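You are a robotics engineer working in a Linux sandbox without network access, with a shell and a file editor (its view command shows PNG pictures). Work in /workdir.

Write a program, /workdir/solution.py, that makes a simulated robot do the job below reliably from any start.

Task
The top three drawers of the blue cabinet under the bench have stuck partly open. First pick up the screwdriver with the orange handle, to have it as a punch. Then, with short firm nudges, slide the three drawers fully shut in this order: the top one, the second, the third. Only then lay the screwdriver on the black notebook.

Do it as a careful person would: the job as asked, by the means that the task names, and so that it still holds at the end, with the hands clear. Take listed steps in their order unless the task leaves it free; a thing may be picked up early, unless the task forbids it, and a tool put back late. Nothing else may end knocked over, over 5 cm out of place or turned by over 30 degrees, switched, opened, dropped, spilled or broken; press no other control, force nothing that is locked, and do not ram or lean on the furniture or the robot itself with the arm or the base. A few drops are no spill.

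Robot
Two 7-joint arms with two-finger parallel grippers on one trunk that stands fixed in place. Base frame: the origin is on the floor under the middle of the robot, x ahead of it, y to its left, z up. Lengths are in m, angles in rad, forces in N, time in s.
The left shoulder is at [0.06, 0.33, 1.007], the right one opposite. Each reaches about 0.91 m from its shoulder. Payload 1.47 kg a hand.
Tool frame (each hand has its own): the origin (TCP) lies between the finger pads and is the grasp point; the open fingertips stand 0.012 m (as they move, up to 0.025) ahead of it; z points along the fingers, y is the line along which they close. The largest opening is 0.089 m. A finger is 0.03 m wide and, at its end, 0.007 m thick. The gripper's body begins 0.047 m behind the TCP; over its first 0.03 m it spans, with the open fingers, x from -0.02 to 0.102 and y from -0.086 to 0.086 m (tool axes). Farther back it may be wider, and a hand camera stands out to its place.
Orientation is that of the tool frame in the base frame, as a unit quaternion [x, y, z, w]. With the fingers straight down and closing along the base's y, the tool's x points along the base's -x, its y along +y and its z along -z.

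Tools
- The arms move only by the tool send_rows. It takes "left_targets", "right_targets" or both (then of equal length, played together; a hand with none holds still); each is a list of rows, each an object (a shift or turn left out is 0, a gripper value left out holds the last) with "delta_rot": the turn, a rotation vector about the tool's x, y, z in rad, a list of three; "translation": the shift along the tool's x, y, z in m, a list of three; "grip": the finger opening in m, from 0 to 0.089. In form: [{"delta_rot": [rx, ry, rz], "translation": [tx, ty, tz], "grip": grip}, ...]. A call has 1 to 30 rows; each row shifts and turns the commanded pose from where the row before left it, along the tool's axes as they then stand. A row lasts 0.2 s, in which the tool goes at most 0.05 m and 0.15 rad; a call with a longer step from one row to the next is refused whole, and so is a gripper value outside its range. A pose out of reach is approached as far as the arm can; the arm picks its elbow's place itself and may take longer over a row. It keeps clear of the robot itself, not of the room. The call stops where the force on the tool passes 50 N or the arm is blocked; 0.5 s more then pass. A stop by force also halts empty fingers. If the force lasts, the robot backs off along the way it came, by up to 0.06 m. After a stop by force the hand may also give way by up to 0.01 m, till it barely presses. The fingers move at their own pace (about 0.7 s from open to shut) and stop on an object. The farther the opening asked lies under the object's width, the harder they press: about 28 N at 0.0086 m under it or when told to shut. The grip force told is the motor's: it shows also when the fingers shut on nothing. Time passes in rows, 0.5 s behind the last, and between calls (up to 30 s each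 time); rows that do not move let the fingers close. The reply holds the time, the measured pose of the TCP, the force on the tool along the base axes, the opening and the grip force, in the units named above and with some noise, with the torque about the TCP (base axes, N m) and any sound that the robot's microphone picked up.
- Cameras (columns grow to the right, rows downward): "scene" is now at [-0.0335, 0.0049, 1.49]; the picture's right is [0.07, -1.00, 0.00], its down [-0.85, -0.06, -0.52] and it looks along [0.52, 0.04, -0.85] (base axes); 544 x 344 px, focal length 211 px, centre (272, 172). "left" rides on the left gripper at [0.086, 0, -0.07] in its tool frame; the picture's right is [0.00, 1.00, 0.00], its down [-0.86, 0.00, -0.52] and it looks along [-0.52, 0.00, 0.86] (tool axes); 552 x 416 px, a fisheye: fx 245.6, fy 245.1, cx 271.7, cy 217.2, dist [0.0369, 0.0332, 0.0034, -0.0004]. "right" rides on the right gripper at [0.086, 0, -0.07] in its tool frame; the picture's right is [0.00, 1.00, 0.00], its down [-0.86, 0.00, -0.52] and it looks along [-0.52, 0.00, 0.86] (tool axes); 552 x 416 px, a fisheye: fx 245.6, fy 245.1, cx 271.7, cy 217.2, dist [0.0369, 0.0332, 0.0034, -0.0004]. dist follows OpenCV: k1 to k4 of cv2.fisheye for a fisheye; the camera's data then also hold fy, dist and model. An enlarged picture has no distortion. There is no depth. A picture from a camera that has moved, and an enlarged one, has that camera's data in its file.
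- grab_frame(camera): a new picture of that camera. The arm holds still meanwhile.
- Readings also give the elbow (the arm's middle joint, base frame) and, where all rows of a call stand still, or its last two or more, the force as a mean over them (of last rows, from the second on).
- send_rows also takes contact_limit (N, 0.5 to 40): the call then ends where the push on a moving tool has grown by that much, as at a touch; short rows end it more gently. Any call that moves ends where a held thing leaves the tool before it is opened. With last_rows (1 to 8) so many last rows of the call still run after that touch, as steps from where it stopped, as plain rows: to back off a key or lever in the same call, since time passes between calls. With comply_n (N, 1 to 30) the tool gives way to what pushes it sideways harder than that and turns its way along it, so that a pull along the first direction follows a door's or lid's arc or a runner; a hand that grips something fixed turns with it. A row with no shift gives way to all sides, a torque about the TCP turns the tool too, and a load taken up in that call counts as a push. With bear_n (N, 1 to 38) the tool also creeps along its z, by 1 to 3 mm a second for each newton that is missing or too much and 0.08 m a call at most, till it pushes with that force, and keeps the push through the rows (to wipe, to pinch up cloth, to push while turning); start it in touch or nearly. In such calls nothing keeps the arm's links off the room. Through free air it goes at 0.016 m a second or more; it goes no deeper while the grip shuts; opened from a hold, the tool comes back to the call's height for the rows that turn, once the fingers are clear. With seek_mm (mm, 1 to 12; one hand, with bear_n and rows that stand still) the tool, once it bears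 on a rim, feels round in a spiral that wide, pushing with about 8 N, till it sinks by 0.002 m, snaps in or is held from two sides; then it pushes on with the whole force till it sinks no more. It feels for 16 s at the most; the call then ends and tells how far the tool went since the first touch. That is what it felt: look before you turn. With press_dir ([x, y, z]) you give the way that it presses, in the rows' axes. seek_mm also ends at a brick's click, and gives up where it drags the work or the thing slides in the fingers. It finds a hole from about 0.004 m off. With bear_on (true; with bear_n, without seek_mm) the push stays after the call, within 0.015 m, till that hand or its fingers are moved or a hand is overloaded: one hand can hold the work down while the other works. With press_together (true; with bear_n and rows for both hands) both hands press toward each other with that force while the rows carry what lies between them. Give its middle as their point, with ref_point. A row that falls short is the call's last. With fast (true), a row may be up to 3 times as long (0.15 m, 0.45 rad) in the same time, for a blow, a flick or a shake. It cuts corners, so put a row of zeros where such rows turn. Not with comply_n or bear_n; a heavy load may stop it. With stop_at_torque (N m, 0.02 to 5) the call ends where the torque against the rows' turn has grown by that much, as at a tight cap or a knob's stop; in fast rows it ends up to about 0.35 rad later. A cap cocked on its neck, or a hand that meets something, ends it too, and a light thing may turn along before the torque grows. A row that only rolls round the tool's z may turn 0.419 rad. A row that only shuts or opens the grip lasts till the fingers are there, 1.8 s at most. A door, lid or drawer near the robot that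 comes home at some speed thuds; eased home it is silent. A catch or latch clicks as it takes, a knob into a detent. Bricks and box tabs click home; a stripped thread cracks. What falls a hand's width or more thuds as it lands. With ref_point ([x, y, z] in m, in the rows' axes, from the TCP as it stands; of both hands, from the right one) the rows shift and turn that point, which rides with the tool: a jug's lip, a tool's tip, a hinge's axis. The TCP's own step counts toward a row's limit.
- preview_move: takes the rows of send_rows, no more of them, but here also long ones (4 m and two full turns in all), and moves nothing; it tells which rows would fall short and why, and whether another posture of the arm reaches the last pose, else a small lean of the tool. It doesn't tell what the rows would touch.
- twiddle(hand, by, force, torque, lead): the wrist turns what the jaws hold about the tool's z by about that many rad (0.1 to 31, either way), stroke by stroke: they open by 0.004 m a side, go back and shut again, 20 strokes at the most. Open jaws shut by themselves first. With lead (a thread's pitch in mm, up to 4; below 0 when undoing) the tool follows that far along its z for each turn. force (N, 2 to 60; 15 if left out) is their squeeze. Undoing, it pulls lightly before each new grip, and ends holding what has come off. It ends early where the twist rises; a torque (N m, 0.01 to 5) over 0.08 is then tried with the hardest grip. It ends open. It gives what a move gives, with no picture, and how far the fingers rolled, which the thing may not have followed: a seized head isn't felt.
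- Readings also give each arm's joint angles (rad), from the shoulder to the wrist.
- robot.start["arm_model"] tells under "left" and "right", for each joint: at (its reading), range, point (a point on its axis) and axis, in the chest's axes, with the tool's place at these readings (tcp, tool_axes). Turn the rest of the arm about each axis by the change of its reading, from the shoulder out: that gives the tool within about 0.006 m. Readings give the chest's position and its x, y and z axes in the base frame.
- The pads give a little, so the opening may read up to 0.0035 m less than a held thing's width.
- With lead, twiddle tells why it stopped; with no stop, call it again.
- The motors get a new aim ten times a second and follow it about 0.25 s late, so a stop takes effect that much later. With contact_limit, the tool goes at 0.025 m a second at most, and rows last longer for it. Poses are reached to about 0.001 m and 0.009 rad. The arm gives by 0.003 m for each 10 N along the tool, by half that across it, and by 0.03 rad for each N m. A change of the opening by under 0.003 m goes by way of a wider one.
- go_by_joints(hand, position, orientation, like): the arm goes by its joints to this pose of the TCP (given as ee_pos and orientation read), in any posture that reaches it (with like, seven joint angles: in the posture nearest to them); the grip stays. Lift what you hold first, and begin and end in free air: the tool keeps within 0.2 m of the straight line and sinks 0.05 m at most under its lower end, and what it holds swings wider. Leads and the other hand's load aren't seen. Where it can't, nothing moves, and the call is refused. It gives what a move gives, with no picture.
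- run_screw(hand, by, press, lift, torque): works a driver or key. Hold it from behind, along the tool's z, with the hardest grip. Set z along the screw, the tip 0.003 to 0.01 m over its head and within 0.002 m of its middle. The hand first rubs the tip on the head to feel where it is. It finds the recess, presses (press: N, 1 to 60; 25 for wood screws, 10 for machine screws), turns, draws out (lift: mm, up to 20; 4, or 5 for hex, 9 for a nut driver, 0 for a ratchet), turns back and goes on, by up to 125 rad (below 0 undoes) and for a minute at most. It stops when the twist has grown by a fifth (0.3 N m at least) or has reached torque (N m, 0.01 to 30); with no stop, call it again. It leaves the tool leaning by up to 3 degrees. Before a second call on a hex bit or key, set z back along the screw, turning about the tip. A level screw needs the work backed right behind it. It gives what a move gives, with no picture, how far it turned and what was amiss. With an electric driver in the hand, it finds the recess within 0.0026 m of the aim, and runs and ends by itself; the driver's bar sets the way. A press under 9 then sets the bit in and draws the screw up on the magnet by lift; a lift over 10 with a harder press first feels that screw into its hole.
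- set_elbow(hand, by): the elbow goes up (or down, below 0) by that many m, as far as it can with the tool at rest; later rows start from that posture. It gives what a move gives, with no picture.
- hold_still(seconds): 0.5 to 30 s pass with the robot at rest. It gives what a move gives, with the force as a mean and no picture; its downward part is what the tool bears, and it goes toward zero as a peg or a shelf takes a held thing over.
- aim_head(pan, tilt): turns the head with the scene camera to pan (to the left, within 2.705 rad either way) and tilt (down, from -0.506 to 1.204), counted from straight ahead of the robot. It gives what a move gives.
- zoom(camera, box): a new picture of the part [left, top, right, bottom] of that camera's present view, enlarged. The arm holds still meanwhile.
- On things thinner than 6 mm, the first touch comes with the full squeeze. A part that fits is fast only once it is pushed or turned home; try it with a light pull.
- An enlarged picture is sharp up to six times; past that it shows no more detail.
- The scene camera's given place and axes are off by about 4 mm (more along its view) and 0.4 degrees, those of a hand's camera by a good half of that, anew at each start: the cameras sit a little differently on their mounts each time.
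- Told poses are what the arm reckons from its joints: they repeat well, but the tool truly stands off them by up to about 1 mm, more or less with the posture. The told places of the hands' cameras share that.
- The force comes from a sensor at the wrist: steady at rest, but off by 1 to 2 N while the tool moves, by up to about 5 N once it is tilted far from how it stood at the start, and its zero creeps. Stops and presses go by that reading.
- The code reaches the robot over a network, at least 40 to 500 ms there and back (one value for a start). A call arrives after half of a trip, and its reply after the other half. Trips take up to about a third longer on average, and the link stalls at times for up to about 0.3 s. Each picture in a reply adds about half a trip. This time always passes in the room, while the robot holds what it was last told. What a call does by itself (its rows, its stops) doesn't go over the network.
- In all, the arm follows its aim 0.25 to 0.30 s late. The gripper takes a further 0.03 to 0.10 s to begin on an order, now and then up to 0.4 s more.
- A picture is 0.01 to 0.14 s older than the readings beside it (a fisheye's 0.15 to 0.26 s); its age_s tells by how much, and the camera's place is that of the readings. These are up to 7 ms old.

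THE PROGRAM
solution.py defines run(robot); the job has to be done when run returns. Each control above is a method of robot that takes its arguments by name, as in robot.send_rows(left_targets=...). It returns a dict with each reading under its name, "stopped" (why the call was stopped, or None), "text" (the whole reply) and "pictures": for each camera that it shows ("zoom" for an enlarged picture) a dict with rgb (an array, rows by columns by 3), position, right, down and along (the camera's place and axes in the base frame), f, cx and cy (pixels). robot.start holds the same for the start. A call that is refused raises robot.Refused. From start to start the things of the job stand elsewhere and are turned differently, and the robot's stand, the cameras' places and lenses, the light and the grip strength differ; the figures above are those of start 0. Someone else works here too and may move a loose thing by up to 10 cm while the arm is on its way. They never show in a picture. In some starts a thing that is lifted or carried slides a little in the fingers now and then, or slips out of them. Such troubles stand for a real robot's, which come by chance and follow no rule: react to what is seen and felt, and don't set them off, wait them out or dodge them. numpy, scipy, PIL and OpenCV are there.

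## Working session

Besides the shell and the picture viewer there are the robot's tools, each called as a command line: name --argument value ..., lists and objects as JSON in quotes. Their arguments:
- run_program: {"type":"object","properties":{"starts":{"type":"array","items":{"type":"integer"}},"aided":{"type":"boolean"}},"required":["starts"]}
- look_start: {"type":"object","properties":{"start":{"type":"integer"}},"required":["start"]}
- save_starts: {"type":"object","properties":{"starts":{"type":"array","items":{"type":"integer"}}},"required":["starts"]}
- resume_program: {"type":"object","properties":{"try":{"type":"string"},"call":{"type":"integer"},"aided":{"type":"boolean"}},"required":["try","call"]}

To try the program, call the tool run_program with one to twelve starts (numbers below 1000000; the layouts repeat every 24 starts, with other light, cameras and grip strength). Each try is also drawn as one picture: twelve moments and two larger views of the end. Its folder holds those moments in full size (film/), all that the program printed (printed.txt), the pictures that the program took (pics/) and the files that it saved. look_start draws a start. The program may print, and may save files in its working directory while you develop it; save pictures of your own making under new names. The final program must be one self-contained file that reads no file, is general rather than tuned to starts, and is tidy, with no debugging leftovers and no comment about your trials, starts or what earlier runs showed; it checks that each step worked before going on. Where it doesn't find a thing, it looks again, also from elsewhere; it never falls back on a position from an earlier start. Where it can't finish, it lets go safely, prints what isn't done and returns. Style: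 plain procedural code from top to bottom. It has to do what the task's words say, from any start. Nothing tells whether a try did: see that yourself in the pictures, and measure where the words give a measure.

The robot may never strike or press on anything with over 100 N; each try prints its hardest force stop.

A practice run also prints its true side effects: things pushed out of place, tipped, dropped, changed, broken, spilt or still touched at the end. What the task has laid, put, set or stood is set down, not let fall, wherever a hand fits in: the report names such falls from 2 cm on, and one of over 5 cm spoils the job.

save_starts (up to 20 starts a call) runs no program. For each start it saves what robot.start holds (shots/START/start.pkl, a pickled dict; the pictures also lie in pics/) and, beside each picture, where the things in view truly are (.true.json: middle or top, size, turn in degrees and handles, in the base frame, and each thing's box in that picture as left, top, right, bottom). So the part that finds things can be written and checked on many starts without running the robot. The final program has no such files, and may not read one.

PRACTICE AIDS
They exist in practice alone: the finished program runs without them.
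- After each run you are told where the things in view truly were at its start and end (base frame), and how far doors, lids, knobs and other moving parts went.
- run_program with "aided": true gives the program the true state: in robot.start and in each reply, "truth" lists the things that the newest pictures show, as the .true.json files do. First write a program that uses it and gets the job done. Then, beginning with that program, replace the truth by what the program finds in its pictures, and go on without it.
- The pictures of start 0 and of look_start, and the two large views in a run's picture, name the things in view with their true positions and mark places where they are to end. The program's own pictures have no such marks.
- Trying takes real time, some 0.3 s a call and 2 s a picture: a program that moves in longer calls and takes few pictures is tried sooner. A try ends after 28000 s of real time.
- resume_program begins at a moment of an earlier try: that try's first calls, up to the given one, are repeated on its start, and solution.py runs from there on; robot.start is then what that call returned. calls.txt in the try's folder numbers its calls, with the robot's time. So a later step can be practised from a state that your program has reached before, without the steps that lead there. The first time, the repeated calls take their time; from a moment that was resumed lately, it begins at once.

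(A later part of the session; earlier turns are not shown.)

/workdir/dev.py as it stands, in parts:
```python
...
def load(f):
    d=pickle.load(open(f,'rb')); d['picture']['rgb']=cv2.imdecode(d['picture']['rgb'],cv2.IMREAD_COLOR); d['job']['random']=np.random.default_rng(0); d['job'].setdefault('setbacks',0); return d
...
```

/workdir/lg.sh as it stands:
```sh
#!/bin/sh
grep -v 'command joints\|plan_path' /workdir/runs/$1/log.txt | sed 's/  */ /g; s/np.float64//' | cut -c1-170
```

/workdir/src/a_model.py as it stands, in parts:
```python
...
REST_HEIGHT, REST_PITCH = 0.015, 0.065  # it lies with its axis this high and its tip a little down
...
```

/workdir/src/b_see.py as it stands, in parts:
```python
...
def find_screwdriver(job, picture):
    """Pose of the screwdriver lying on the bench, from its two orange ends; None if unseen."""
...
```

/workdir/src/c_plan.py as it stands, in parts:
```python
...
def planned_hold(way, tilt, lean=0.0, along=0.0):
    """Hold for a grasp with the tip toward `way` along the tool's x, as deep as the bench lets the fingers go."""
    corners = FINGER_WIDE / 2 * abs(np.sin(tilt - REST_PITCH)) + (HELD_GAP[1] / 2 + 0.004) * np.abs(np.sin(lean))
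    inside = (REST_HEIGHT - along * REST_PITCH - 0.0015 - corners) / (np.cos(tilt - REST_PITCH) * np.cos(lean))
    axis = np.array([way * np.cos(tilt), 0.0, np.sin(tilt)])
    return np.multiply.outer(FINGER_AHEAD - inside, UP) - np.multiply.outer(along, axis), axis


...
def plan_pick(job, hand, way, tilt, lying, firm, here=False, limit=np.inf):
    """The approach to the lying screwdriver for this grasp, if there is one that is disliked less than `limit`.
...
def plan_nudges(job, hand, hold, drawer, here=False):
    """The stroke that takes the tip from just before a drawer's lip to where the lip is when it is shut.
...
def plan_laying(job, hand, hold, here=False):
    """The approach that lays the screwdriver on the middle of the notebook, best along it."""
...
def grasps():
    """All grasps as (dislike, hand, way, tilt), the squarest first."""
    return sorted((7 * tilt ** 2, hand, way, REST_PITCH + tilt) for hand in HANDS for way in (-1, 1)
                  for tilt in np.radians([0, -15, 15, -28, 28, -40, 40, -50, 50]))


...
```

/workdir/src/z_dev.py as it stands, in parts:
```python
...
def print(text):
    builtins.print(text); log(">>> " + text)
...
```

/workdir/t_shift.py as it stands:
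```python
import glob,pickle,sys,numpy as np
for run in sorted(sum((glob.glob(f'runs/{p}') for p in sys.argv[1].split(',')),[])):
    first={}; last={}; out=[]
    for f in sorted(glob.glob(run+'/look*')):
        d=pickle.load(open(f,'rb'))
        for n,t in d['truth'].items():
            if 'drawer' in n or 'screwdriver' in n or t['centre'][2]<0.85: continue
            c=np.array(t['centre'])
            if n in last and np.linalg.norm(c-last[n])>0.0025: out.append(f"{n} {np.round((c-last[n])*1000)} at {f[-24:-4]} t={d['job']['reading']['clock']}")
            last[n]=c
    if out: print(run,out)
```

run_program --starts '[24,25,26,27,28,29,30,31,32,33,34,36]' --aided true

```text
start 24: the program ran to its end; ended at 165 s after 113 calls; force stops 0; side effects: none; picture: runs/028_start24/film.png
truly, at the start (base frame, m): cross screwdriver middle [0.675, 0.024, 0.915], turned 3.0 degrees; top drawer cabinet drawer middle [0.702, 0.066, 0.706], slid to 0.08 (shut 0.0, open 0.375); second drawer cabinet drawer middle [0.688, 0.052, 0.634], slid to 0.1 (shut 0.0, open 0.375); third drawer cabinet drawer middle [0.674, 0.038, 0.562], slid to 0.12 (shut 0.0, open 0.375); notebook middle [0.539, 0.249, 0.906], turned -31.0 degrees; reset button middle [0.623, 0.431, 0.962], slid to -0.0 (shut 0.0, open 0.004); park button middle [0.582, 0.472, 0.962], slid to -0.0 (shut 0.0, open 0.004); emergency stop middle [0.683, 0.378, 0.984], slid to 0.0 (shut 0.0, open 0.008); focus button middle [0.541, 0.513, 0.962], slid to -0.0 (shut 0.0, open 0.004); start button middle [0.5, 0.554, 0.962], slid to -0.0 (shut 0.0, open 0.004)
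truly, at the end (base frame, m): cross screwdriver middle [0.539, 0.253, 0.928], turned 29.0 degrees; top drawer cabinet drawer middle [0.759, 0.123, 0.706], slid to 0.0 (shut 0.0, open 0.375); second drawer cabinet drawer middle [0.759, 0.123, 0.634], slid to -0.0 (shut 0.0, open 0.375); third drawer cabinet drawer middle [0.759, 0.123, 0.562], slid to -0.0 (shut 0.0, open 0.375); notebook middle [0.539, 0.249, 0.906], turned -31.0 degrees; orange switch cable middle [0.436, 0.784, 1.069]; start button middle [0.5, 0.554, 0.962], slid to -0.0 (shut 0.0, open 0.004); focus button middle [0.541, 0.513, 0.962], slid to -0.0 (shut 0.0, open 0.004); laser switch middle [0.569, 0.615, 0.967], turned to 90.0 degrees (shut 0.0, open 90.0); park button middle [0.582, 0.472, 0.962], slid to -0.0 (shut 0.0, open 0.004); lamp switch middle [0.621, 0.562, 0.967], turned to 90.0 degrees (shut 0.0, open 90.0); reset button middle [0.623, 0.431, 0.962], slid to -0.0 (shut 0.0, open 0.004)
truly, parts that move: top drawer cabinet drawer slides from 0 (shut) to 375 (open) mm: 80 at the start, 0 to 80 on the way, 0 at the end; second drawer cabinet drawer slides from 0 (shut) to 375 (open) mm: 100 at the start, -0 to 100 on the way, -0 at the end; third drawer cabinet drawer slides from 0 (shut) to 375 (open) mm: 120 at the start, 0 to 120 on the way, -0 at the end; reset button slides from 0 (shut) to 4 (open) mm: -0 at the start, -0 to -0 on the way, -0 at the end; park button slides from 0 (shut) to 4 (open) mm: -0 at the start, -0 to -0 on the way, -0 at the end; emergency stop slides from 0 (shut) to 8 (open) mm: 0 at the start, 0 to 0 on the way, 0 at the end; focus button slides from 0 (shut) to 4 (open) mm: -0 at the start, -0 to -0 on the way, -0 at the end; start button slides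 from 0 (shut) to 4 (open) mm: -0 at the start, -0 to -0 on the way, -0 at the end
Trying again: the fingers did not come down round the handle.
Done: the three drawers are shut and the screwdriver lies on the notebook.

start 25: the program ran to its end; ended at 164 s after 114 calls; force stops 0; side effects: none; picture: runs/028_start25/film.png
truly, at the start (base frame, m): cross screwdriver middle [0.7, -0.204, 0.915], turned -68.0 degrees; top drawer cabinet drawer middle [0.693, 0.0, 0.706], slid to 0.08 (shut 0.0, open 0.375); second drawer cabinet drawer middle [0.673, 0.0, 0.634], slid to 0.1 (shut 0.0, open 0.375); third drawer cabinet drawer middle [0.653, 0.0, 0.562], slid to 0.12 (shut 0.0, open 0.375); notebook middle [0.658, 0.394, 0.906], turned -11.0 degrees
truly, at the end (base frame, m): cross screwdriver middle [0.667, 0.395, 0.928], turned -71.0 degrees; top drawer cabinet drawer middle [0.773, 0.0, 0.706], slid to -0.0 (shut 0.0, open 0.375); second drawer cabinet drawer middle [0.773, 0.0, 0.634], slid to -0.0 (shut 0.0, open 0.375); third drawer cabinet drawer middle [0.773, 0.0, 0.562], slid to -0.0 (shut 0.0, open 0.375); notebook middle [0.658, 0.394, 0.906], turned -11.0 degrees
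truly, parts that move: top drawer cabinet drawer slides from 0 (shut) to 375 (open) mm: 80 at the start, 0 to 80 on the way, -0 at the end; second drawer cabinet drawer slides from 0 (shut) to 375 (open) mm: 100 at the start, -0 to 100 on the way, -0 at the end; third drawer cabinet drawer slides from 0 (shut) to 375 (open) mm: 120 at the start, 0 to 120 on the way, -0 at the end; extractor switch turns from 0 (shut) to 90 (open) degrees: 0 at the start, 0 to 0 on the way, 0 at the end; bath timer dial turns from 0 (shut) to 90 (open) degrees: 0 at the start, 0 to 0 on the way, 0 at the end; reset button slides from 0 (shut) to 4 (open) mm: -0 at the start, -0 to -0 on the way, -0 at the end; emergency stop slides from 0 (shut) to 8 (open) mm: 0 at the start, 0 to 0 on the way, 0 at the end; park button slides from 0 (shut) to 4 (open) mm: -0 at the start, -0 to -0 on the way, -0 at the end
Done: the three drawers are shut and the screwdriver lies on the notebook.

start 26: the program ran to its end; ended at 173 s after 124 calls; force stops 0; side effects: none; picture: runs/028_start26/film.png
truly, at the start (base frame, m): cross screwdriver middle [0.714, -0.084, 0.915], turned -82.0 degrees; top drawer cabinet drawer middle [0.593, -0.2, 0.706], slid to 0.08 (shut 0.0, open 0.375); second drawer cabinet drawer middle [0.573, -0.2, 0.634], slid to 0.1 (shut 0.0, open 0.375); third drawer cabinet drawer middle [0.553, -0.2, 0.562], slid to 0.12 (shut 0.0, open 0.375); notebook middle [0.611, 0.171, 0.906], turned 165.0 degrees
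truly, at the end (base frame, m): cross screwdriver middle [0.605, 0.169, 0.929], turned 107.0 degrees; top drawer cabinet drawer middle [0.673, -0.2, 0.706], slid to -0.0 (shut 0.0, open 0.375); second drawer cabinet drawer middle [0.673, -0.2, 0.634], slid to -0.0 (shut 0.0, open 0.375); third drawer cabinet drawer middle [0.673, -0.2, 0.562], slid to -0.0 (shut 0.0, open 0.375); notebook middle [0.611, 0.171, 0.906], turned 165.0 degrees
truly, parts that move: top drawer cabinet drawer slides from 0 (shut) to 375 (open) mm: 80 at the start, 0 to 80 on the way, -0 at the end; second drawer cabinet drawer slides from 0 (shut) to 375 (open) mm: 100 at the start, -0 to 100 on the way, -0 at the end; third drawer cabinet drawer slides from 0 (shut) to 375 (open) mm: 120 at the start, 0 to 120 on the way, -0 at the end; gauge plunger slides from 0 (shut) to 25 (open) mm: -0 at the start, -0 to -0 on the way, -0 at the end; emergency stop slides from 0 (shut) to 8 (open) mm: 0 at the start, 0 to 0 on the way, 0 at the end; reset button slides from 0 (shut) to 4 (open) mm: -0 at the start, -0 to -0 on the way, -0 at the end; park button slides from 0 (shut) to 4 (open) mm: -0 at the start, -0 to -0 on the way, -0 at the end; main switch turns from 0 (shut) to 90 (open) degrees: 90 at the start, 90 to 90 on the way, 90 at the end
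Done: the three drawers are shut and the screwdriver lies on the notebook.

start 27: the program ran to its end; ended at 162 s after 121 calls; force stops 0; side effects: none; picture: runs/028_start27/film.png
truly, at the start (base frame, m): cross screwdriver middle [0.771, -0.066, 0.915], turned -124.0 degrees; top drawer cabinet drawer middle [0.743, -0.05, 0.706], slid to 0.08 (shut 0.0, open 0.375); second drawer cabinet drawer middle [0.723, -0.05, 0.634], slid to 0.1 (shut 0.0, open 0.375); third drawer cabinet drawer middle [0.703, -0.05, 0.562], slid to 0.12 (shut 0.0, open 0.375); notebook middle [0.74, 0.175, 0.906], turned 169.0 degrees
truly, at the end (base frame, m): cross screwdriver middle [0.733, 0.177, 0.928], turned 48.0 degrees; top drawer cabinet drawer middle [0.823, -0.05, 0.706], slid to -0.0 (shut 0.0, open 0.375); second drawer cabinet drawer middle [0.823, -0.05, 0.634], slid to -0.0 (shut 0.0, open 0.375); third drawer cabinet drawer middle [0.823, -0.05, 0.562], slid to -0.0 (shut 0.0, open 0.375); notebook middle [0.74, 0.175, 0.906], turned 169.0 degrees
truly, parts that move: top drawer cabinet drawer slides from 0 (shut) to 375 (open) mm: 80 at the start, 0 to 80 on the way, -0 at the end; second drawer cabinet drawer slides from 0 (shut) to 375 (open) mm: 100 at the start, -0 to 100 on the way, -0 at the end; third drawer cabinet drawer slides from 0 (shut) to 375 (open) mm: 120 at the start, 0 to 120 on the way, -0 at the end; gauge plunger slides from 0 (shut) to 25 (open) mm: -0 at the start, -0 to -0 on the way, -0 at the end; emergency stop slides from 0 (shut) to 8 (open) mm: 0 at the start, 0 to 0 on the way, 0 at the end; reset button slides from 0 (shut) to 4 (open) mm: -0 at the start, -0 to -0 on the way, -0 at the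 end; main switch turns from 0 (shut) to 90 (open) degrees: 90 at the start, 90 to 90 on the way, 90 at the end; bath timer dial turns from 0 (shut) to 90 (open) degrees: 0 at the start, 0 to 0 on the way, 0 at the end
Done: the three drawers are shut and the screwdriver lies on the notebook.

start 28: the program ran to its end; ended at 164 s after 117 calls; force stops 0; side effects: none; picture: runs/028_start28/film.png
truly, at the start (base frame, m): cross screwdriver middle [0.558, -0.235, 0.915], turned 146.0 degrees; top drawer cabinet drawer middle [0.593, -0.1, 0.706], slid to 0.08 (shut 0.0, open 0.375); second drawer cabinet drawer middle [0.573, -0.1, 0.634], slid to 0.1 (shut 0.0, open 0.375); third drawer cabinet drawer middle [0.553, -0.1, 0.562], slid to 0.12 (shut 0.0, open 0.375); notebook middle [0.6, 0.159, 0.906], turned -174.0 degrees; gauge plunger middle [0.821, -0.005, 1.088], slid to -0.0 (shut 0.0, open 0.025); emergency stop middle [0.8, 0.134, 0.984], slid to 0.0 (shut 0.0, open 0.008); reset button middle [0.795, 0.214, 0.962], slid to -0.0 (shut 0.0, open 0.004); park button middle [0.795, 0.272, 0.962], slid to -0.0 (shut 0.0, open 0.004); digital gauge middle [0.845, -0.005, 1.005], turned -90.0 degrees; main switch middle [0.887, 0.134, 0.966], turned to 90.0 degrees (shut 0.0, open 90.0); focus button middle [0.795, 0.33, 0.962], slid to -0.0 (shut 0.0, open 0.004); text dial middle [0.887, 0.225, 0.967], turned to 0.0 degrees (shut 0.0, open 120.0); hex key middle [0.565, 0.139, 0.696], turned -80.0 degrees; start button middle [0.795, 0.388, 0.962], slid to -0.0 (shut 0.0, open 0.004)
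truly, at the end (base frame, m): cross screwdriver middle [0.599, 0.159, 0.928], turned 66.0 degrees; top drawer cabinet drawer middle [0.673, -0.1, 0.706], slid to -0.0 (shut 0.0, open 0.375); second drawer cabinet drawer middle [0.673, -0.1, 0.634], slid to -0.0 (shut 0.0, open 0.375); third drawer cabinet drawer middle [0.673, -0.1, 0.562], slid to -0.0 (shut 0.0, open 0.375); notebook middle [0.6, 0.159, 0.906], turned -174.0 degrees
truly, parts that move: top drawer cabinet drawer slides from 0 (shut) to 375 (open) mm: 80 at the start, -0 to 80 on the way, -0 at the end; second drawer cabinet drawer slides from 0 (shut) to 375 (open) mm: 100 at the start, -0 to 100 on the way, -0 at the end; third drawer cabinet drawer slides from 0 (shut) to 375 (open) mm: 120 at the start, -0 to 120 on the way, -0 at the end; gauge plunger slides from 0 (shut) to 25 (open) mm: -0 at the start, -0 to -0 on the way, -0 at the end; emergency stop slides from 0 (shut) to 8 (open) mm: 0 at the start, 0 to 0 on the way, 0 at the end; reset button slides from 0 (shut) to 4 (open) mm: -0 at the start, -0 to -0 on the way, -0 at the end; park button slides from 0 (shut) to 4 (open) mm: -0 at the start, -0 to -0 on the way, -0 at the end; main switch turns from 0 (shut) to 90 (open) degrees: 90 at the start, 90 to 90 on the way, 90 at the end
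Done: the three drawers are shut and the screwdriver lies on the notebook.

start 29: the program ran to its end; ended at 159 s after 120 calls; force stops 0; side effects: none; picture: runs/028_start29/film.png
truly, at the start (base frame, m): cross screwdriver middle [0.605, -0.225, 0.915], turned -80.0 degrees; top drawer cabinet drawer middle [0.593, -0.2, 0.706], slid to 0.08 (shut 0.0, open 0.375); second drawer cabinet drawer middle [0.573, -0.2, 0.634], slid to 0.1 (shut 0.0, open 0.375); third drawer cabinet drawer middle [0.553, -0.2, 0.562], slid to 0.12 (shut 0.0, open 0.375); notebook middle [0.6, 0.167, 0.906], turned 30.0 degrees
truly, at the end (base frame, m): cross screwdriver middle [0.601, 0.169, 0.928], turned 89.0 degrees; top drawer cabinet drawer middle [0.673, -0.2, 0.706], slid to -0.0 (shut 0.0, open 0.375); second drawer cabinet drawer middle [0.673, -0.2, 0.634], slid to -0.0 (shut 0.0, open 0.375); third drawer cabinet drawer middle [0.673, -0.2, 0.562], slid to -0.0 (shut 0.0, open 0.375); notebook middle [0.6, 0.167, 0.906], turned 30.0 degrees
truly, parts that move: top drawer cabinet drawer slides from 0 (shut) to 375 (open) mm: 80 at the start, 0 to 80 on the way, -0 at the end; second drawer cabinet drawer slides from 0 (shut) to 375 (open) mm: 100 at the start, -0 to 100 on the way, -0 at the end; third drawer cabinet drawer slides from 0 (shut) to 375 (open) mm: 120 at the start, 0 to 120 on the way, -0 at the end; gauge plunger slides from 0 (shut) to 25 (open) mm: -0 at the start, -0 to -0 on the way, -0 at the end; emergency stop slides from 0 (shut) to 8 (open) mm: 0 at the start, 0 to 0 on the way, 0 at the end; reset button slides from 0 (shut) to 4 (open) mm: -0 at the start, -0 to -0 on the way, -0 at the end; parts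 scale tare button slides from 0 (shut) to 2 (open) mm: -0 at the start, -0 to -0 on the way, -0 at the end; main switch turns from 0 (shut) to 90 (open) degrees: 90 at the start, 90 to 90 on the way, 90 at the end
Trying again: the notebook or the screwdriver has shifted.
Done: the three drawers are shut and the screwdriver lies on the notebook.

start 30: the program ran to its end; ended at 81 s after 41 calls; force stops 0; side effects: none; picture: runs/028_start30/film.png
truly, at the start (base frame, m): cross screwdriver middle [0.777, -0.067, 0.915], turned 180.0 degrees; top drawer cabinet drawer middle [0.793, -0.2, 0.706], slid to 0.08 (shut 0.0, open 0.375); second drawer cabinet drawer middle [0.773, -0.2, 0.634], slid to 0.1 (shut 0.0, open 0.375); third drawer cabinet drawer middle [0.753, -0.2, 0.562], slid to 0.12 (shut 0.0, open 0.375); notebook middle [0.745, 0.21, 0.906], turned 176.0 degrees
truly, at the end (base frame, m): cross screwdriver middle [0.804, -0.237, 0.915], turned -120.0 degrees; top drawer cabinet drawer middle [0.793, -0.2, 0.706], slid to 0.08 (shut 0.0, open 0.375); second drawer cabinet drawer middle [0.773, -0.2, 0.634], slid to 0.1 (shut 0.0, open 0.375); third drawer cabinet drawer middle [0.753, -0.2, 0.562], slid to 0.12 (shut 0.0, open 0.375); notebook middle [0.745, 0.21, 0.906], turned 176.0 degrees
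truly, parts that move: top drawer cabinet drawer slides from 0 (shut) to 375 (open) mm: 80 at the start, 80 to 80 on the way, 80 at the end; second drawer cabinet drawer slides from 0 (shut) to 375 (open) mm: 100 at the start, 100 to 100 on the way, 100 at the end; third drawer cabinet drawer slides from 0 (shut) to 375 (open) mm: 120 at the start, 120 to 120 on the way, 120 at the end; gauge plunger slides from 0 (shut) to 25 (open) mm: -0 at the start, -0 to -0 on the way, -0 at the end; emergency stop slides from 0 (shut) to 8 (open) mm: 0 at the start, 0 to 0 on the way, 0 at the end; reset button slides from 0 (shut) to 4 (open) mm: -0 at the start, -0 to -0 on the way, -0 at the end; park button slides from 0 (shut) to 4 (open) mm: -0 at the start, -0 to -0 on the way, -0 at the end; main switch turns from 0 (shut) to 90 (open) degrees: 90 at the start, 90 to 90 on the way, 90 at the end
Trying again: the right arm has no free posture for its next move.
Trying again: the right arm has no free posture for its next move.
Trying again: the right arm has no free posture for its next move.
Trying again: the right arm has no free posture for its next move.
Trying again: the right arm has no free posture for its next move.
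Trying again: the right arm has no free posture for its next move.
Trying again: the right arm has no free posture for its next move.
Stopped, as too many steps went wrong. Not done: shutting the top drawer, shutting the second drawer, shutting the third drawer, laying the screwdriver on the notebook.

start 31: the program ran to its end; ended at 150 s after 111 calls; force stops 0; side effects: none; picture: runs/028_start31/film.png
truly, at the start (base frame, m): cross screwdriver middle [0.482, -0.07, 0.915], turned 148.0 degrees; top drawer cabinet drawer middle [0.493, -0.2, 0.706], slid to 0.08 (shut 0.0, open 0.375); second drawer cabinet drawer middle [0.473, -0.2, 0.634], slid to 0.1 (shut 0.0, open 0.375); third drawer cabinet drawer middle [0.453, -0.2, 0.562], slid to 0.12 (shut 0.0, open 0.375); notebook middle [0.554, 0.161, 0.906], turned 6.0 degrees; emergency stop middle [0.7, 0.034, 0.984], slid to 0.0 (shut 0.0, open 0.008); reset button middle [0.695, 0.114, 0.962], slid to -0.0 (shut 0.0, open 0.004); park button middle [0.695, 0.172, 0.962], slid to -0.0 (shut 0.0, open 0.004); gauge plunger middle [0.721, -0.105, 1.088], slid to -0.0 (shut 0.0, open 0.025); focus button middle [0.695, 0.23, 0.962], slid to -0.0 (shut 0.0, open 0.004); parts scale tare button middle [0.679, -0.34, 0.919], slid to -0.0 (shut 0.0, open 0.002); start button middle [0.695, 0.288, 0.962], slid to -0.0 (shut 0.0, open 0.004); digital gauge middle [0.745, -0.105, 1.005], turned -90.0 degrees; main switch middle [0.787, 0.034, 0.966], turned to 90.0 degrees (shut 0.0, open 90.0); bath timer dial middle [0.692, -0.465, 0.97], turned to 0.0 degrees (shut 0.0, open 90.0); text dial middle [0.787, 0.125, 0.967], turned to 0.0 degrees (shut 0.0, open 120.0)
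truly, at the end (base frame, m): cross screwdriver middle [0.554, 0.164, 0.928], turned 66.0 degrees; top drawer cabinet drawer middle [0.573, -0.2, 0.706], slid to -0.0 (shut 0.0, open 0.375); second drawer cabinet drawer middle [0.573, -0.2, 0.634], slid to -0.0 (shut 0.0, open 0.375); third drawer cabinet drawer middle [0.573, -0.2, 0.562], slid to -0.0 (shut 0.0, open 0.375); notebook middle [0.554, 0.161, 0.906], turned 6.0 degrees
truly, parts that move: top drawer cabinet drawer slides from 0 (shut) to 375 (open) mm: 80 at the start, 0 to 80 on the way, -0 at the end; second drawer cabinet drawer slides from 0 (shut) to 375 (open) mm: 100 at the start, -0 to 100 on the way, -0 at the end; third drawer cabinet drawer slides from 0 (shut) to 375 (open) mm: 120 at the start, -0 to 120 on the way, -0 at the end; emergency stop slides from 0 (shut) to 8 (open) mm: 0 at the start, 0 to 0 on the way, 0 at the end; reset button slides from 0 (shut) to 4 (open) mm: -0 at the start, -0 to -0 on the way, -0 at the end; park button slides from 0 (shut) to 4 (open) mm: -0 at the start, -0 to -0 on the way, -0 at the end; gauge plunger slides from 0 (shut) to 25 (open) mm: -0 at the start, -0 to -0 on the way, -0 at the end; focus button slides from 0 (shut) to 4 (open) mm: -0 at the start, -0 to -0 on the way, -0 at the end
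Trying again: the fingers did not come down round the handle.
Done: the three drawers are shut and the screwdriver lies on the notebook.

start 32: the program ran to its end; ended at 154 s after 100 calls; force stops 0; side effects: none; picture: runs/028_start32/film.png
truly, at the start (base frame, m): cross screwdriver middle [0.564, -0.057, 0.915], turned 132.0 degrees; top drawer cabinet drawer middle [0.593, -0.1, 0.706], slid to 0.08 (shut 0.0, open 0.375); second drawer cabinet drawer middle [0.573, -0.1, 0.634], slid to 0.1 (shut 0.0, open 0.375); third drawer cabinet drawer middle [0.553, -0.1, 0.562], slid to 0.12 (shut 0.0, open 0.375); notebook middle [0.571, 0.329, 0.906], turned -35.0 degrees; emergency stop middle [0.8, 0.134, 0.984], slid to 0.0 (shut 0.0, open 0.008)
truly, at the end (base frame, m): cross screwdriver middle [0.574, 0.331, 0.928], turned 85.0 degrees; top drawer cabinet drawer middle [0.673, -0.1, 0.706], slid to -0.0 (shut 0.0, open 0.375); second drawer cabinet drawer middle [0.673, -0.1, 0.634], slid to -0.0 (shut 0.0, open 0.375); third drawer cabinet drawer middle [0.673, -0.1, 0.562], slid to -0.0 (shut 0.0, open 0.375); notebook middle [0.571, 0.329, 0.906], turned -35.0 degrees
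truly, parts that move: top drawer cabinet drawer slides from 0 (shut) to 375 (open) mm: 80 at the start, 0 to 80 on the way, -0 at the end; second drawer cabinet drawer slides from 0 (shut) to 375 (open) mm: 100 at the start, -0 to 100 on the way, -0 at the end; third drawer cabinet drawer slides from 0 (shut) to 375 (open) mm: 120 at the start, -0 to 120 on the way, -0 at the end; emergency stop slides from 0 (shut) to 8 (open) mm: 0 at the start, 0 to 0 on the way, 0 at the end; start button slides from 0 (shut) to 4 (open) mm: -0 at the start, -0 to -0 on the way, -0 at the end; focus button slides from 0 (shut) to 4 (open) mm: -0 at the start, -0 to -0 on the way, -0 at the end; park button slides from 0 (shut) to 4 (open) mm: -0 at the start, -0 to -0 on the way, -0 at the end; reset button slides from 0 (shut) to 4 (open) mm: -0 at the start, -0 to -0 on the way, -0 at the end
Done: the three drawers are shut and the screwdriver lies on the notebook.

start 33: the program ran to its end; ended at 149 s after 106 calls; force stops 0; side effects: none; picture: runs/028_start33/film.png
truly, at the start (base frame, m): cross screwdriver middle [0.621, -0.011, 0.915], turned -30.0 degrees; top drawer cabinet drawer middle [0.593, -0.1, 0.706], slid to 0.08 (shut 0.0, open 0.375); second drawer cabinet drawer middle [0.573, -0.1, 0.634], slid to 0.1 (shut 0.0, open 0.375); third drawer cabinet drawer middle [0.553, -0.1, 0.562], slid to 0.12 (shut 0.0, open 0.375); notebook middle [0.56, 0.195, 0.906], turned -176.0 degrees
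truly, at the end (base frame, m): cross screwdriver middle [0.537, 0.194, 0.928], turned 63.0 degrees; top drawer cabinet drawer middle [0.673, -0.1, 0.706], slid to -0.0 (shut 0.0, open 0.375); second drawer cabinet drawer middle [0.673, -0.1, 0.634], slid to -0.0 (shut 0.0, open 0.375); third drawer cabinet drawer middle [0.673, -0.1, 0.562], slid to -0.0 (shut 0.0, open 0.375); notebook middle [0.56, 0.195, 0.906], turned -176.0 degrees
truly, parts that move: top drawer cabinet drawer slides from 0 (shut) to 375 (open) mm: 80 at the start, 0 to 80 on the way, -0 at the end; second drawer cabinet drawer slides from 0 (shut) to 375 (open) mm: 100 at the start, 0 to 100 on the way, -0 at the end; third drawer cabinet drawer slides from 0 (shut) to 375 (open) mm: 120 at the start, 0 to 120 on the way, -0 at the end; gauge plunger slides from 0 (shut) to 25 (open) mm: -0 at the start, -0 to -0 on the way, -0 at the end; emergency stop slides from 0 (shut) to 8 (open) mm: 0 at the start, 0 to 0 on the way, 0 at the end; reset button slides from 0 (shut) to 4 (open) mm: -0 at the start, -0 to -0 on the way, -0 at the end; park button slides from 0 (shut) to 4 (open) mm: -0 at the start, -0 to -0 on the way, -0 at the end; main switch turns from 0 (shut) to 90 (open) degrees: 90 at the start, 90 to 90 on the way, 90 at the end
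Done: the three drawers are shut and the screwdriver lies on the notebook.

start 34: the program ran to its end; ended at 162 s after 116 calls; force stops 0; side effects: none; picture: runs/028_start34/film.png
truly, at the start (base frame, m): cross screwdriver middle [0.636, -0.279, 0.915], turned 74.0 degrees; top drawer cabinet drawer middle [0.593, -0.15, 0.706], slid to 0.08 (shut 0.0, open 0.375); second drawer cabinet drawer middle [0.573, -0.15, 0.634], slid to 0.1 (shut 0.0, open 0.375); third drawer cabinet drawer middle [0.553, -0.15, 0.562], slid to 0.12 (shut 0.0, open 0.375); notebook middle [0.617, 0.172, 0.906], turned 119.0 degrees; emergency stop middle [0.8, 0.084, 0.984], slid to 0.0 (shut 0.0, open 0.008); gauge plunger middle [0.821, -0.055, 1.088], slid to -0.0 (shut 0.0, open 0.025); reset button middle [0.795, 0.164, 0.962], slid to -0.0 (shut 0.0, open 0.004)
truly, at the end (base frame, m): cross screwdriver middle [0.613, 0.176, 0.928], turned 59.0 degrees; top drawer cabinet drawer middle [0.673, -0.15, 0.706], slid to 0.0 (shut 0.0, open 0.375); second drawer cabinet drawer middle [0.672, -0.15, 0.634], slid to 0.0011 (shut 0.0, open 0.375); third drawer cabinet drawer middle [0.673, -0.15, 0.562], slid to -0.0 (shut 0.0, open 0.375); notebook middle [0.617, 0.172, 0.906], turned 119.0 degrees
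truly, parts that move: top drawer cabinet drawer slides from 0 (shut) to 375 (open) mm: 80 at the start, 0 to 80 on the way, 0 at the end; second drawer cabinet drawer slides from 0 (shut) to 375 (open) mm: 100 at the start, 1.1 to 100 on the way, 1.1 at the end; third drawer cabinet drawer slides from 0 (shut) to 375 (open) mm: 120 at the start, -0 to 120 on the way, -0 at the end; emergency stop slides from 0 (shut) to 8 (open) mm: 0 at the start, 0 to 0 on the way, 0 at the end; gauge plunger slides from 0 (shut) to 25 (open) mm: -0 at the start, -0 to -0 on the way, -0 at the end; reset button slides from 0 (shut) to 4 (open) mm: -0 at the start, -0 to -0 on the way, -0 at the end; start button slides from 0 (shut) to 4 (open) mm: -0 at the start, -0 to -0 on the way, -0 at the end; focus button slides from 0 (shut) to 4 (open) mm: -0 at the start, -0 to -0 on the way, -0 at the end
Done: the three drawers are shut and the screwdriver lies on the notebook.

start 36: the program ran to its end; ended at 168 s after 119 calls; force stops 0; side effects: none; picture: runs/028_start36/film.png
truly, at the start (base frame, m): cross screwdriver middle [0.581, -0.298, 0.915], turned -173.0 degrees; top drawer cabinet drawer middle [0.593, -0.15, 0.706], slid to 0.08 (shut 0.0, open 0.375); second drawer cabinet drawer middle [0.573, -0.15, 0.634], slid to 0.1 (shut 0.0, open 0.375); third drawer cabinet drawer middle [0.553, -0.15, 0.562], slid to 0.12 (shut 0.0, open 0.375); notebook middle [0.571, 0.101, 0.906], turned 135.0 degrees
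truly, at the end (base frame, m): cross screwdriver middle [0.574, 0.101, 0.928], turned 16.0 degrees; top drawer cabinet drawer middle [0.673, -0.15, 0.706], slid to -0.0 (shut 0.0, open 0.375); second drawer cabinet drawer middle [0.673, -0.15, 0.634], slid to -0.0 (shut 0.0, open 0.375); third drawer cabinet drawer middle [0.673, -0.15, 0.562], slid to -0.0 (shut 0.0, open 0.375); notebook middle [0.571, 0.101, 0.906], turned 135.0 degrees
truly, parts that move: top drawer cabinet drawer slides from 0 (shut) to 375 (open) mm: 80 at the start, 0 to 80 on the way, -0 at the end; second drawer cabinet drawer slides from 0 (shut) to 375 (open) mm: 100 at the start, -0 to 100 on the way, -0 at the end; third drawer cabinet drawer slides from 0 (shut) to 375 (open) mm: 120 at the start, 0 to 120 on the way, -0 at the end; gauge plunger slides from 0 (shut) to 25 (open) mm: -0 at the start, -0 to -0 on the way, -0 at the end; parts scale tare button slides from 0 (shut) to 2 (open) mm: -0 at the start, -0 to -0 on the way, -0 at the end; emergency stop slides from 0 (shut) to 8 (open) mm: 0 at the start, 0 to 0 on the way, 0 at the end; bath timer dial turns from 0 (shut) to 90 (open) degrees: 0 at the start, 0 to 0 on the way, 0 at the end; bath start button slides from 0 (shut) to 4 (open) mm: -0 at the start, -0 to -0 on the way, -0 at the end
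Done: the three drawers are shut and the screwdriver lies on the notebook.
```

```bash
cd /workdir && ./lg.sh 028_start30; echo; ./lg.sh 028_start34 | grep -v find_hold | sed -n '10,30p'; python3 t_shift.py '028*'
```

```text
[ 4.4 #0] travel left cost 0.68 at [-0.398 0.796 1.12 ] q [ 0.235 -0.814 -0.676 2.059 -0.48 1.751 -2.703] (0.0s)
[ 6.7 #0] travel right cost 0.22 at [-0.144 0.05 1.217] q [ 1.845 -0.407 -1.068 1.564 -0.606 1.476 -2.449] (0.0s)
[ 6.7 #1] find_notebook [0.067 0.412 0.913] 88 err [ 2.344 -0.373] 1.5 (1.1s)
[ 6.7 #1] find_screwdriver [0.156 0.135 0.915] -180 err [ 2.432 -1.175 0. ] 0.2 (0.2s)
[ 6.7 #1] find_openings [0.078 0.097 0.118] eye [-0.256 0.04 1.249] origin [ 0.679 -0.202 0. ] yaw -0.26 (0.0s)
[ 6.7 #1] centre_cabinet True origin [ 0.679 -0.208 0. ] (0.0s)
[ 6.7 #1] choose_grasp ('right', -1, (-0.6331317007977317)) (1.1s)
[ 6.7 #1] plan_pick 1.05 gap 0.06 variant [0. 0. 0.] (0.0s)
[ 19.6 #1] travel right cost 1.05 at [0.113 0.14 1.014] q [ 0.88 0.792 -0.756 1.255 0.382 0.605 0.225] (0.1s)
[ 19.6 #2] find_screwdriver [0.155 0.143 0.915] 179 err [1.115 1.491 0. ] -0.9 (0.2s)
[ 24.0 #2] command right [0.142 0.143 0.93 ] F [0.3, 0.0, -0.4] gap 0.06 (0.0s)
[ 24.0 #3] fit_lying [0.155 0.144 0.915] 179 err [1.303 2.208 0. ] -0.9 shares [0.957 0.956] (0.1s)
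[ 25.9 #4] find_hold mid [-1.085 0. 20.595] pitch -35.8 true mid [-0.302 0.602 19.355] pitch -35.9 y 0.02 0.08 0.1 0.12 (0.2s)
[ 27.9 #5] find_hold mid [ 0.079 0. 19.078] pitch -36.3 true mid [-0.653 0.349 18.674] pitch -36.9 y 0.01 0.08 0.1 0.12 (0.2s)
>>> Trying again: the right arm has no free posture for its next move.
>>> Trying again: the right arm has no free posture for its next move.
>>> Trying again: the right arm has no free posture for its next move.
>>> Trying again: the right arm has no free posture for its next move.
>>> Trying again: the right arm has no free posture for its next move.
>>> Trying again: the right arm has no free posture for its next move.
>>> Trying again: the right arm has no free posture for its next move.
[ 64.3 #5] travel right cost 4.04 at [ 0.132 -0.013 1.014] q [-0.099 0.81 0.178 0.948 0.529 1.066 -1.218] (0.3s)
[ 64.3 #6] find_hold mid [-0.087 0. 19.672] pitch -35.2 true mid [-1.315 0.516 18.993] pitch -36.3 y 0.02 0.08 0.1 0.12 (0.1s)
[ 69.5 #6] command right [0.147 0.011 0.93 ] F [0.7, -0.3, 0.1] gap 0.0336 stopped in row 15 (0.0s)
[ 72.1 #7] find_screwdriver [0.151 0.024 0.915] -120 err [-2.326 3.117 0. ] 0.0 (0.2s)
[ 81.2 #7] travel right cost 1.11 at [-0.527 -0.374 1.12 ] q [-1.225 -0.692 0. 2.194 -0. 1.64 1.917] (0.0s)
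>>> Stopped, as too many steps went wrong. Not done: shutting the top drawer, shutting the second drawer, shutting the third drawer, laying the screwdriver on the noteboo

[ 29.5 #2] find_screwdriver [ 0.146 -0.165 0.915] 74 err [-2.569 3.862 0. ] -0.3 (0.2s)
[ 34.0 #2] command right [ 0.145 -0.168 0.929] F [-0.1, 0.3, -0.1] gap 0.0599 (0.0s)
[ 34.0 #3] fit_lying [ 0.146 -0.166 0.915] 74 err [-2.443 3.131 0. ] -0.3 shares [0.857 0.99 ] (0.1s)
[ 38.5 #5] plan_nudges 0 cost 0.95 axis [ 0.966 -0.089 -0.243] fingers [ 0.295 0.874 -0.386] hinge load -0.00 (0.2s)
[ 56.2 #5] travel right cost 0.95 at [-0.232 -0.239 0.781] q [-0.069 0.671 -1.028 2.586 0.986 1.726 -1.669] (0.8s)
[ 69.3 #8] command right [-0.126 -0.242 0.78 ] F [-1.2, 0.3, -1.1] gap 0.034 heard: click (0.0s)
[ 70.4 #8] plan_nudges 1 cost 2.13 axis [1. 0. 0.] fingers [0.305 0.89 0.339] hinge load -0.00 (0.2s)
[ 80.7 #8] travel right cost 2.13 at [-0.255 -0.254 0.659] q [-0.931 1.507 -0.315 1.761 0.796 2.08 -1.826] (1.2s)
[ 97.5 #12] command right [-0.131 -0.255 0.656] F [-3.4, 0.2, -0.9] gap 0.0337 heard: click (0.0s)
[ 98.6 #12] plan_nudges 2 cost 0.51 axis [0.966 0. 0.259] fingers [0.305 0.948 0.092] hinge load -0.00 (0.2s)
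[ 104.9 #12] travel right cost 0.51 at [-0.27 -0.135 0.551] q [-1.05 1.605 -0.079 1.929 0.826 1.454 -2.191] (0.3s)
[ 123.8 #17] command right [-0.124 -0.129 0.549] F [-2.4, -0.3, -1.0] gap 0.0331 heard: click (0.0s)
[ 137.1 #17] travel right cost 0.60 at [-0.144 0.05 1.217] q [ 0.765 -0.573 0.07 1.939 -0.24 1.515 -2.328] (0.5s)
[ 137.1 #18] find_notebook [0.136 0.331 0.913] 29 err [-9.004 -5.267] 0.0 (1.0s)
[ 137.1 #18] find_openings [ 0.002 0.002 -0.002] eye [-0.25 0.052 1.25 ] origin [ 0.472 -0.164 0. ] yaw 0.01 (0.0s)
[ 144.6 #18] travel right cost 0.58 at [0.102 0.274 1.033] q [ 0.668 0.563 0.021 1.144 0.076 1.223 -0.385] (0.0s)
[ 144.6 #19] find_notebook [0.143 0.341 0.913] 31 err [-1.369 5.374] 1.8 (1.0s)
[ 151.6 #20] command right [0.114 0.292 0.943] F [-0.2, 0.1, 0.2] gap 0.0331 stopped in row 14 (0.0s)
[ 154.6 #21] find_screwdriver [0.11 0.295 0.928] 58 err [-1.41 4.505 0. ] -0.5 (0.2s)
[ 161.1 #21] travel right cost 0.51 at [-0.144 0.05 1.217] q [ 0.764 -0.574 0.07 1.94 -0.239 1.514 -2.332] (0.0s)
[ 161.1 #22] find_notebook [0.135 0.329 0.913] 29 err [-9.127 -7.158] -0.0 (0.9s)
```

View /workdir/runs/028_start30/film.png

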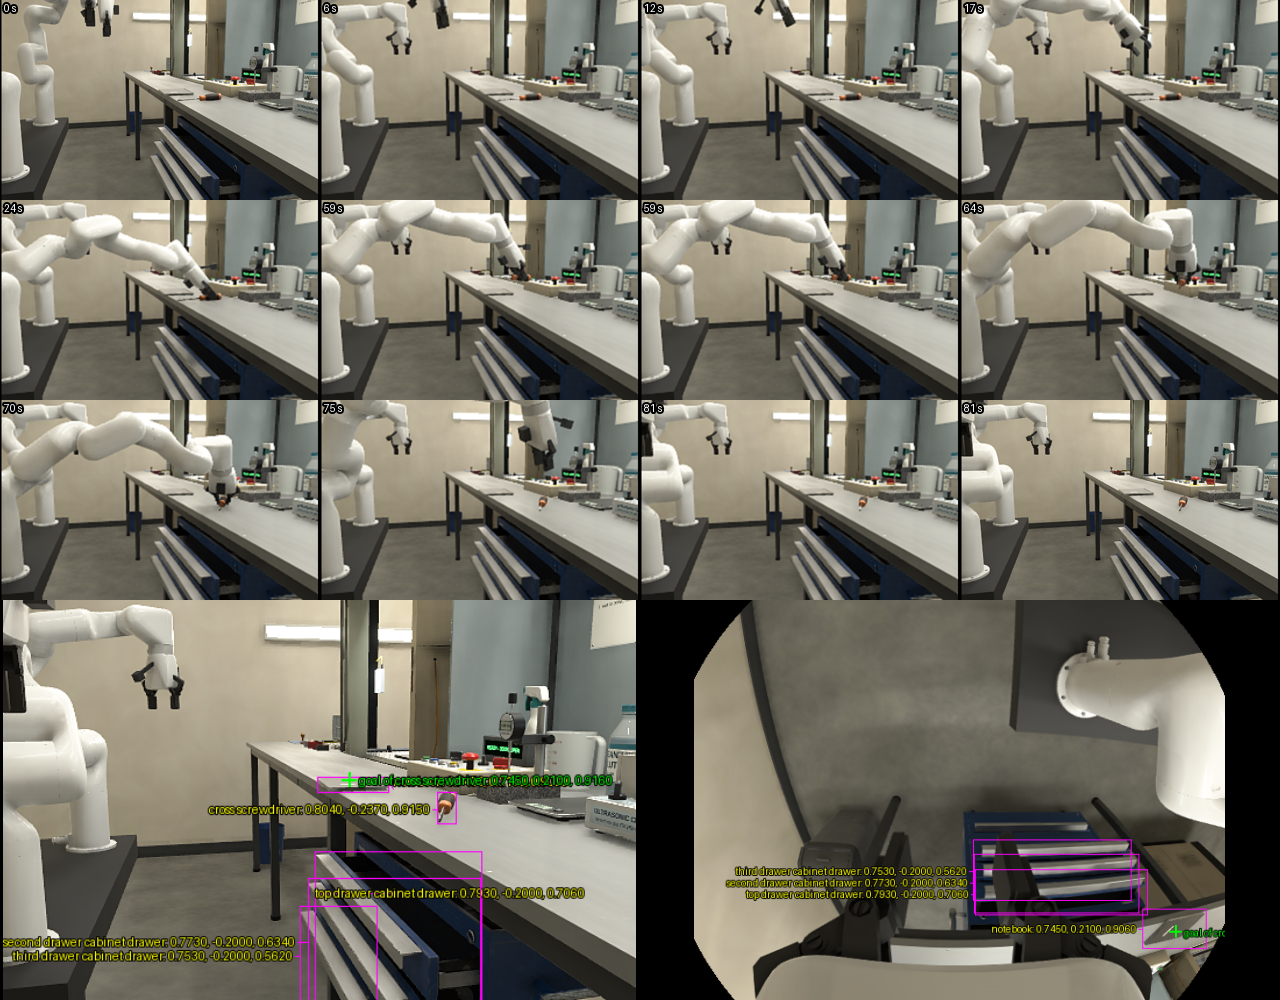

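```bash
cd /workdir && ls -d runs/*_start6 runs/*_start30; for r in $(ls -d runs/*_start6); do echo $r; grep -h 'choose_grasp\|>>>\|plan_nudges' $r/log.txt | cut -c1-170; done; cat > /tmp/t3.py <<'E'
exec(open("dev.py").read())
d=load('runs/028_start30/look_002_reach_handle.pkl'); job=d['job']; job['lying']=find_screwdriver(job,d['picture'])
for dis,h,way,tilt in grasps():
    pk=plan_pick(job,h,way,tilt,job['lying'],True); pl=plan_pick(job,h,way,tilt,job['lying'],False)
    hold=planned_hold(way,tilt)
    print(h,way,round(np.degrees(tilt-REST_PITCH)),f"dis {dis:.1f} pick {pk['cost']:.1f} loose {pl['cost']:.1f}",[round(plan_nudges(job,h,hold,k)['cost'],1) for k in range(3)],f"lay {plan_laying(job,h,hold)['cost']:.1f}")
E
python3 /tmp/t3.py | sed 's/np.float64//g'
```

```text
runs/004_start6
runs/016_start6
runs/028_start30
runs/004_start6
runs/016_start6
[   8.8 #1] choose_grasp ('right', -1, np.float64(-0.6331317007977317)) (0.8s)
>>> Trying again: the screwdriver slipped out of the fingers.
>>> Looking from elsewhere: a move was stopped (right hand): the held thing left the tool; the commanded pose is now the measured one.
[  35.1 #5] choose_grasp ('left', 1, np.float64(0.065)) (6.9s)
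[  69.1 #9] plan_nudges 0 cost 0.42 axis [ 1. -0.  0.] fingers [ 0.057 -0.998 -0.004] hinge load -0.00 (0.2s)
[  80.9 #10] plan_nudges 0 cost 0.22 axis [1. 0. 0.] fingers [ 0.214 -0.977 -0.003] hinge load 0.00 (0.2s)
[ 101.6 #13] plan_nudges 1 cost 0.48 axis [ 0.966  0.    -0.259] fingers [ 0.189 -0.981 -0.053] hinge load 0.00 (0.2s)
[ 128.0 #17] plan_nudges 2 cost 0.88 axis [ 1. -0.  0.] fingers [ 0.165 -0.756 -0.634] hinge load -0.00 (0.2s)
>>> Done: the three drawers are shut and the screwdriver lies on the notebook.
left -1 0 dis 0.0 pick inf loose inf [(0.1), (0.4), (0.4)] lay 0.9
left 1 0 dis 0.0 pick inf loose inf [(0.1), (0.4), (0.4)] lay 0.9
right -1 0 dis 0.0 pick inf loose inf [(0.0), (0.2), (0.0)] lay inf
right 1 0 dis 0.0 pick inf loose inf [(0.0), (0.2), (0.0)] lay inf
left -1 -15 dis 0.5 pick inf loose inf [(0.2), (0.4), (0.4)] lay 1.2
left -1 15 dis 0.5 pick inf loose inf [(0.2), (0.2), (0.5)] lay 0.2
left 1 -15 dis 0.5 pick inf loose inf [(0.7), (0.8), (0.9)] lay 1.2
left 1 15 dis 0.5 pick inf loose inf [(0.2), (0.2), (0.5)] lay 0.2
right -1 -15 dis 0.5 pick inf loose inf [(0.2), (0.4), (0.3)] lay inf
right -1 15 dis 0.5 pick inf loose inf [(0.0), (0.0), (0.0)] lay inf
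right 1 -15 dis 0.5 pick inf loose inf [(0.7), (0.8), (0.8)] lay inf
right 1 15 dis 0.5 pick inf loose inf [(0.0), (0.0), (0.0)] lay inf
left -1 -28 dis 1.7 pick inf loose inf [(1.7), (1.7), (1.7)] lay 0.2
left -1 28 dis 1.7 pick inf loose inf [(0.2), (0.3), (0.9)] lay 0.2
left 1 -28 dis 1.7 pick inf loose inf [(2.4), (2.6), (2.7)] lay 0.2
left 1 28 dis 1.7 pick inf loose inf [(0.2), (0.3), (0.9)] lay 0.2
right -1 -28 dis 1.7 pick inf loose 2.2 [(1.8), (1.7), (1.5)] lay inf
right -1 28 dis 1.7 pick inf loose inf [(0.0), (0.0), (0.1)] lay 1.2
right 1 -28 dis 1.7 pick inf loose 2.2 [(2.4), (2.4), (2.5)] lay inf
right 1 28 dis 1.7 pick inf loose inf [(0.0), (0.0), (0.1)] lay 1.2
left -1 -40 dis 3.4 pick inf loose 3.1 [inf, inf, inf] lay 0.4
left -1 40 dis 3.4 pick inf loose inf [(0.2), (0.4), (1.0)] lay 0.4
left 1 -40 dis 3.4 pick inf loose 3.8 [inf, inf, inf] lay 1.5
left 1 40 dis 3.4 pick inf loose inf [(0.2), (0.4), (1.0)] lay 0.4
right -1 -40 dis 3.4 pick 0.4 loose 0.4 [inf, inf, inf] lay inf
right -1 40 dis 3.4 pick inf loose inf [(0.0), (0.2), (0.2)] lay 0.4
right 1 -40 dis 3.4 pick 1.5 loose 1.5 [inf, inf, inf] lay inf
right 1 40 dis 3.4 pick inf loose inf [(0.0), (0.2), (0.2)] lay 0.4
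left -1 -50 dis 5.3 pick inf loose 1.1 [inf, inf, inf] lay 0.6
left -1 50 dis 5.3 pick inf loose inf [(0.3), (0.5), (1.0)] lay 0.8
left 1 -50 dis 5.3 pick inf loose inf [inf, inf, inf] lay inf
left 1 50 dis 5.3 pick inf loose inf [(0.3), (0.5), (1.0)] lay 0.6
right -1 -50 dis 5.3 pick inf loose 0.6 [inf, inf, inf] lay 4.9
right -1 50 dis 5.3 pick inf loose inf [(0.2), (0.2), (0.2)] lay 0.8
right 1 -50 dis 5.3 pick inf loose inf [inf, inf, inf] lay inf
right 1 50 dis 5.3 pick inf loose inf [(0.2), (0.2), (0.2)] lay 0.6grep: runs/004_start6/log.txt: No such file or directory
```

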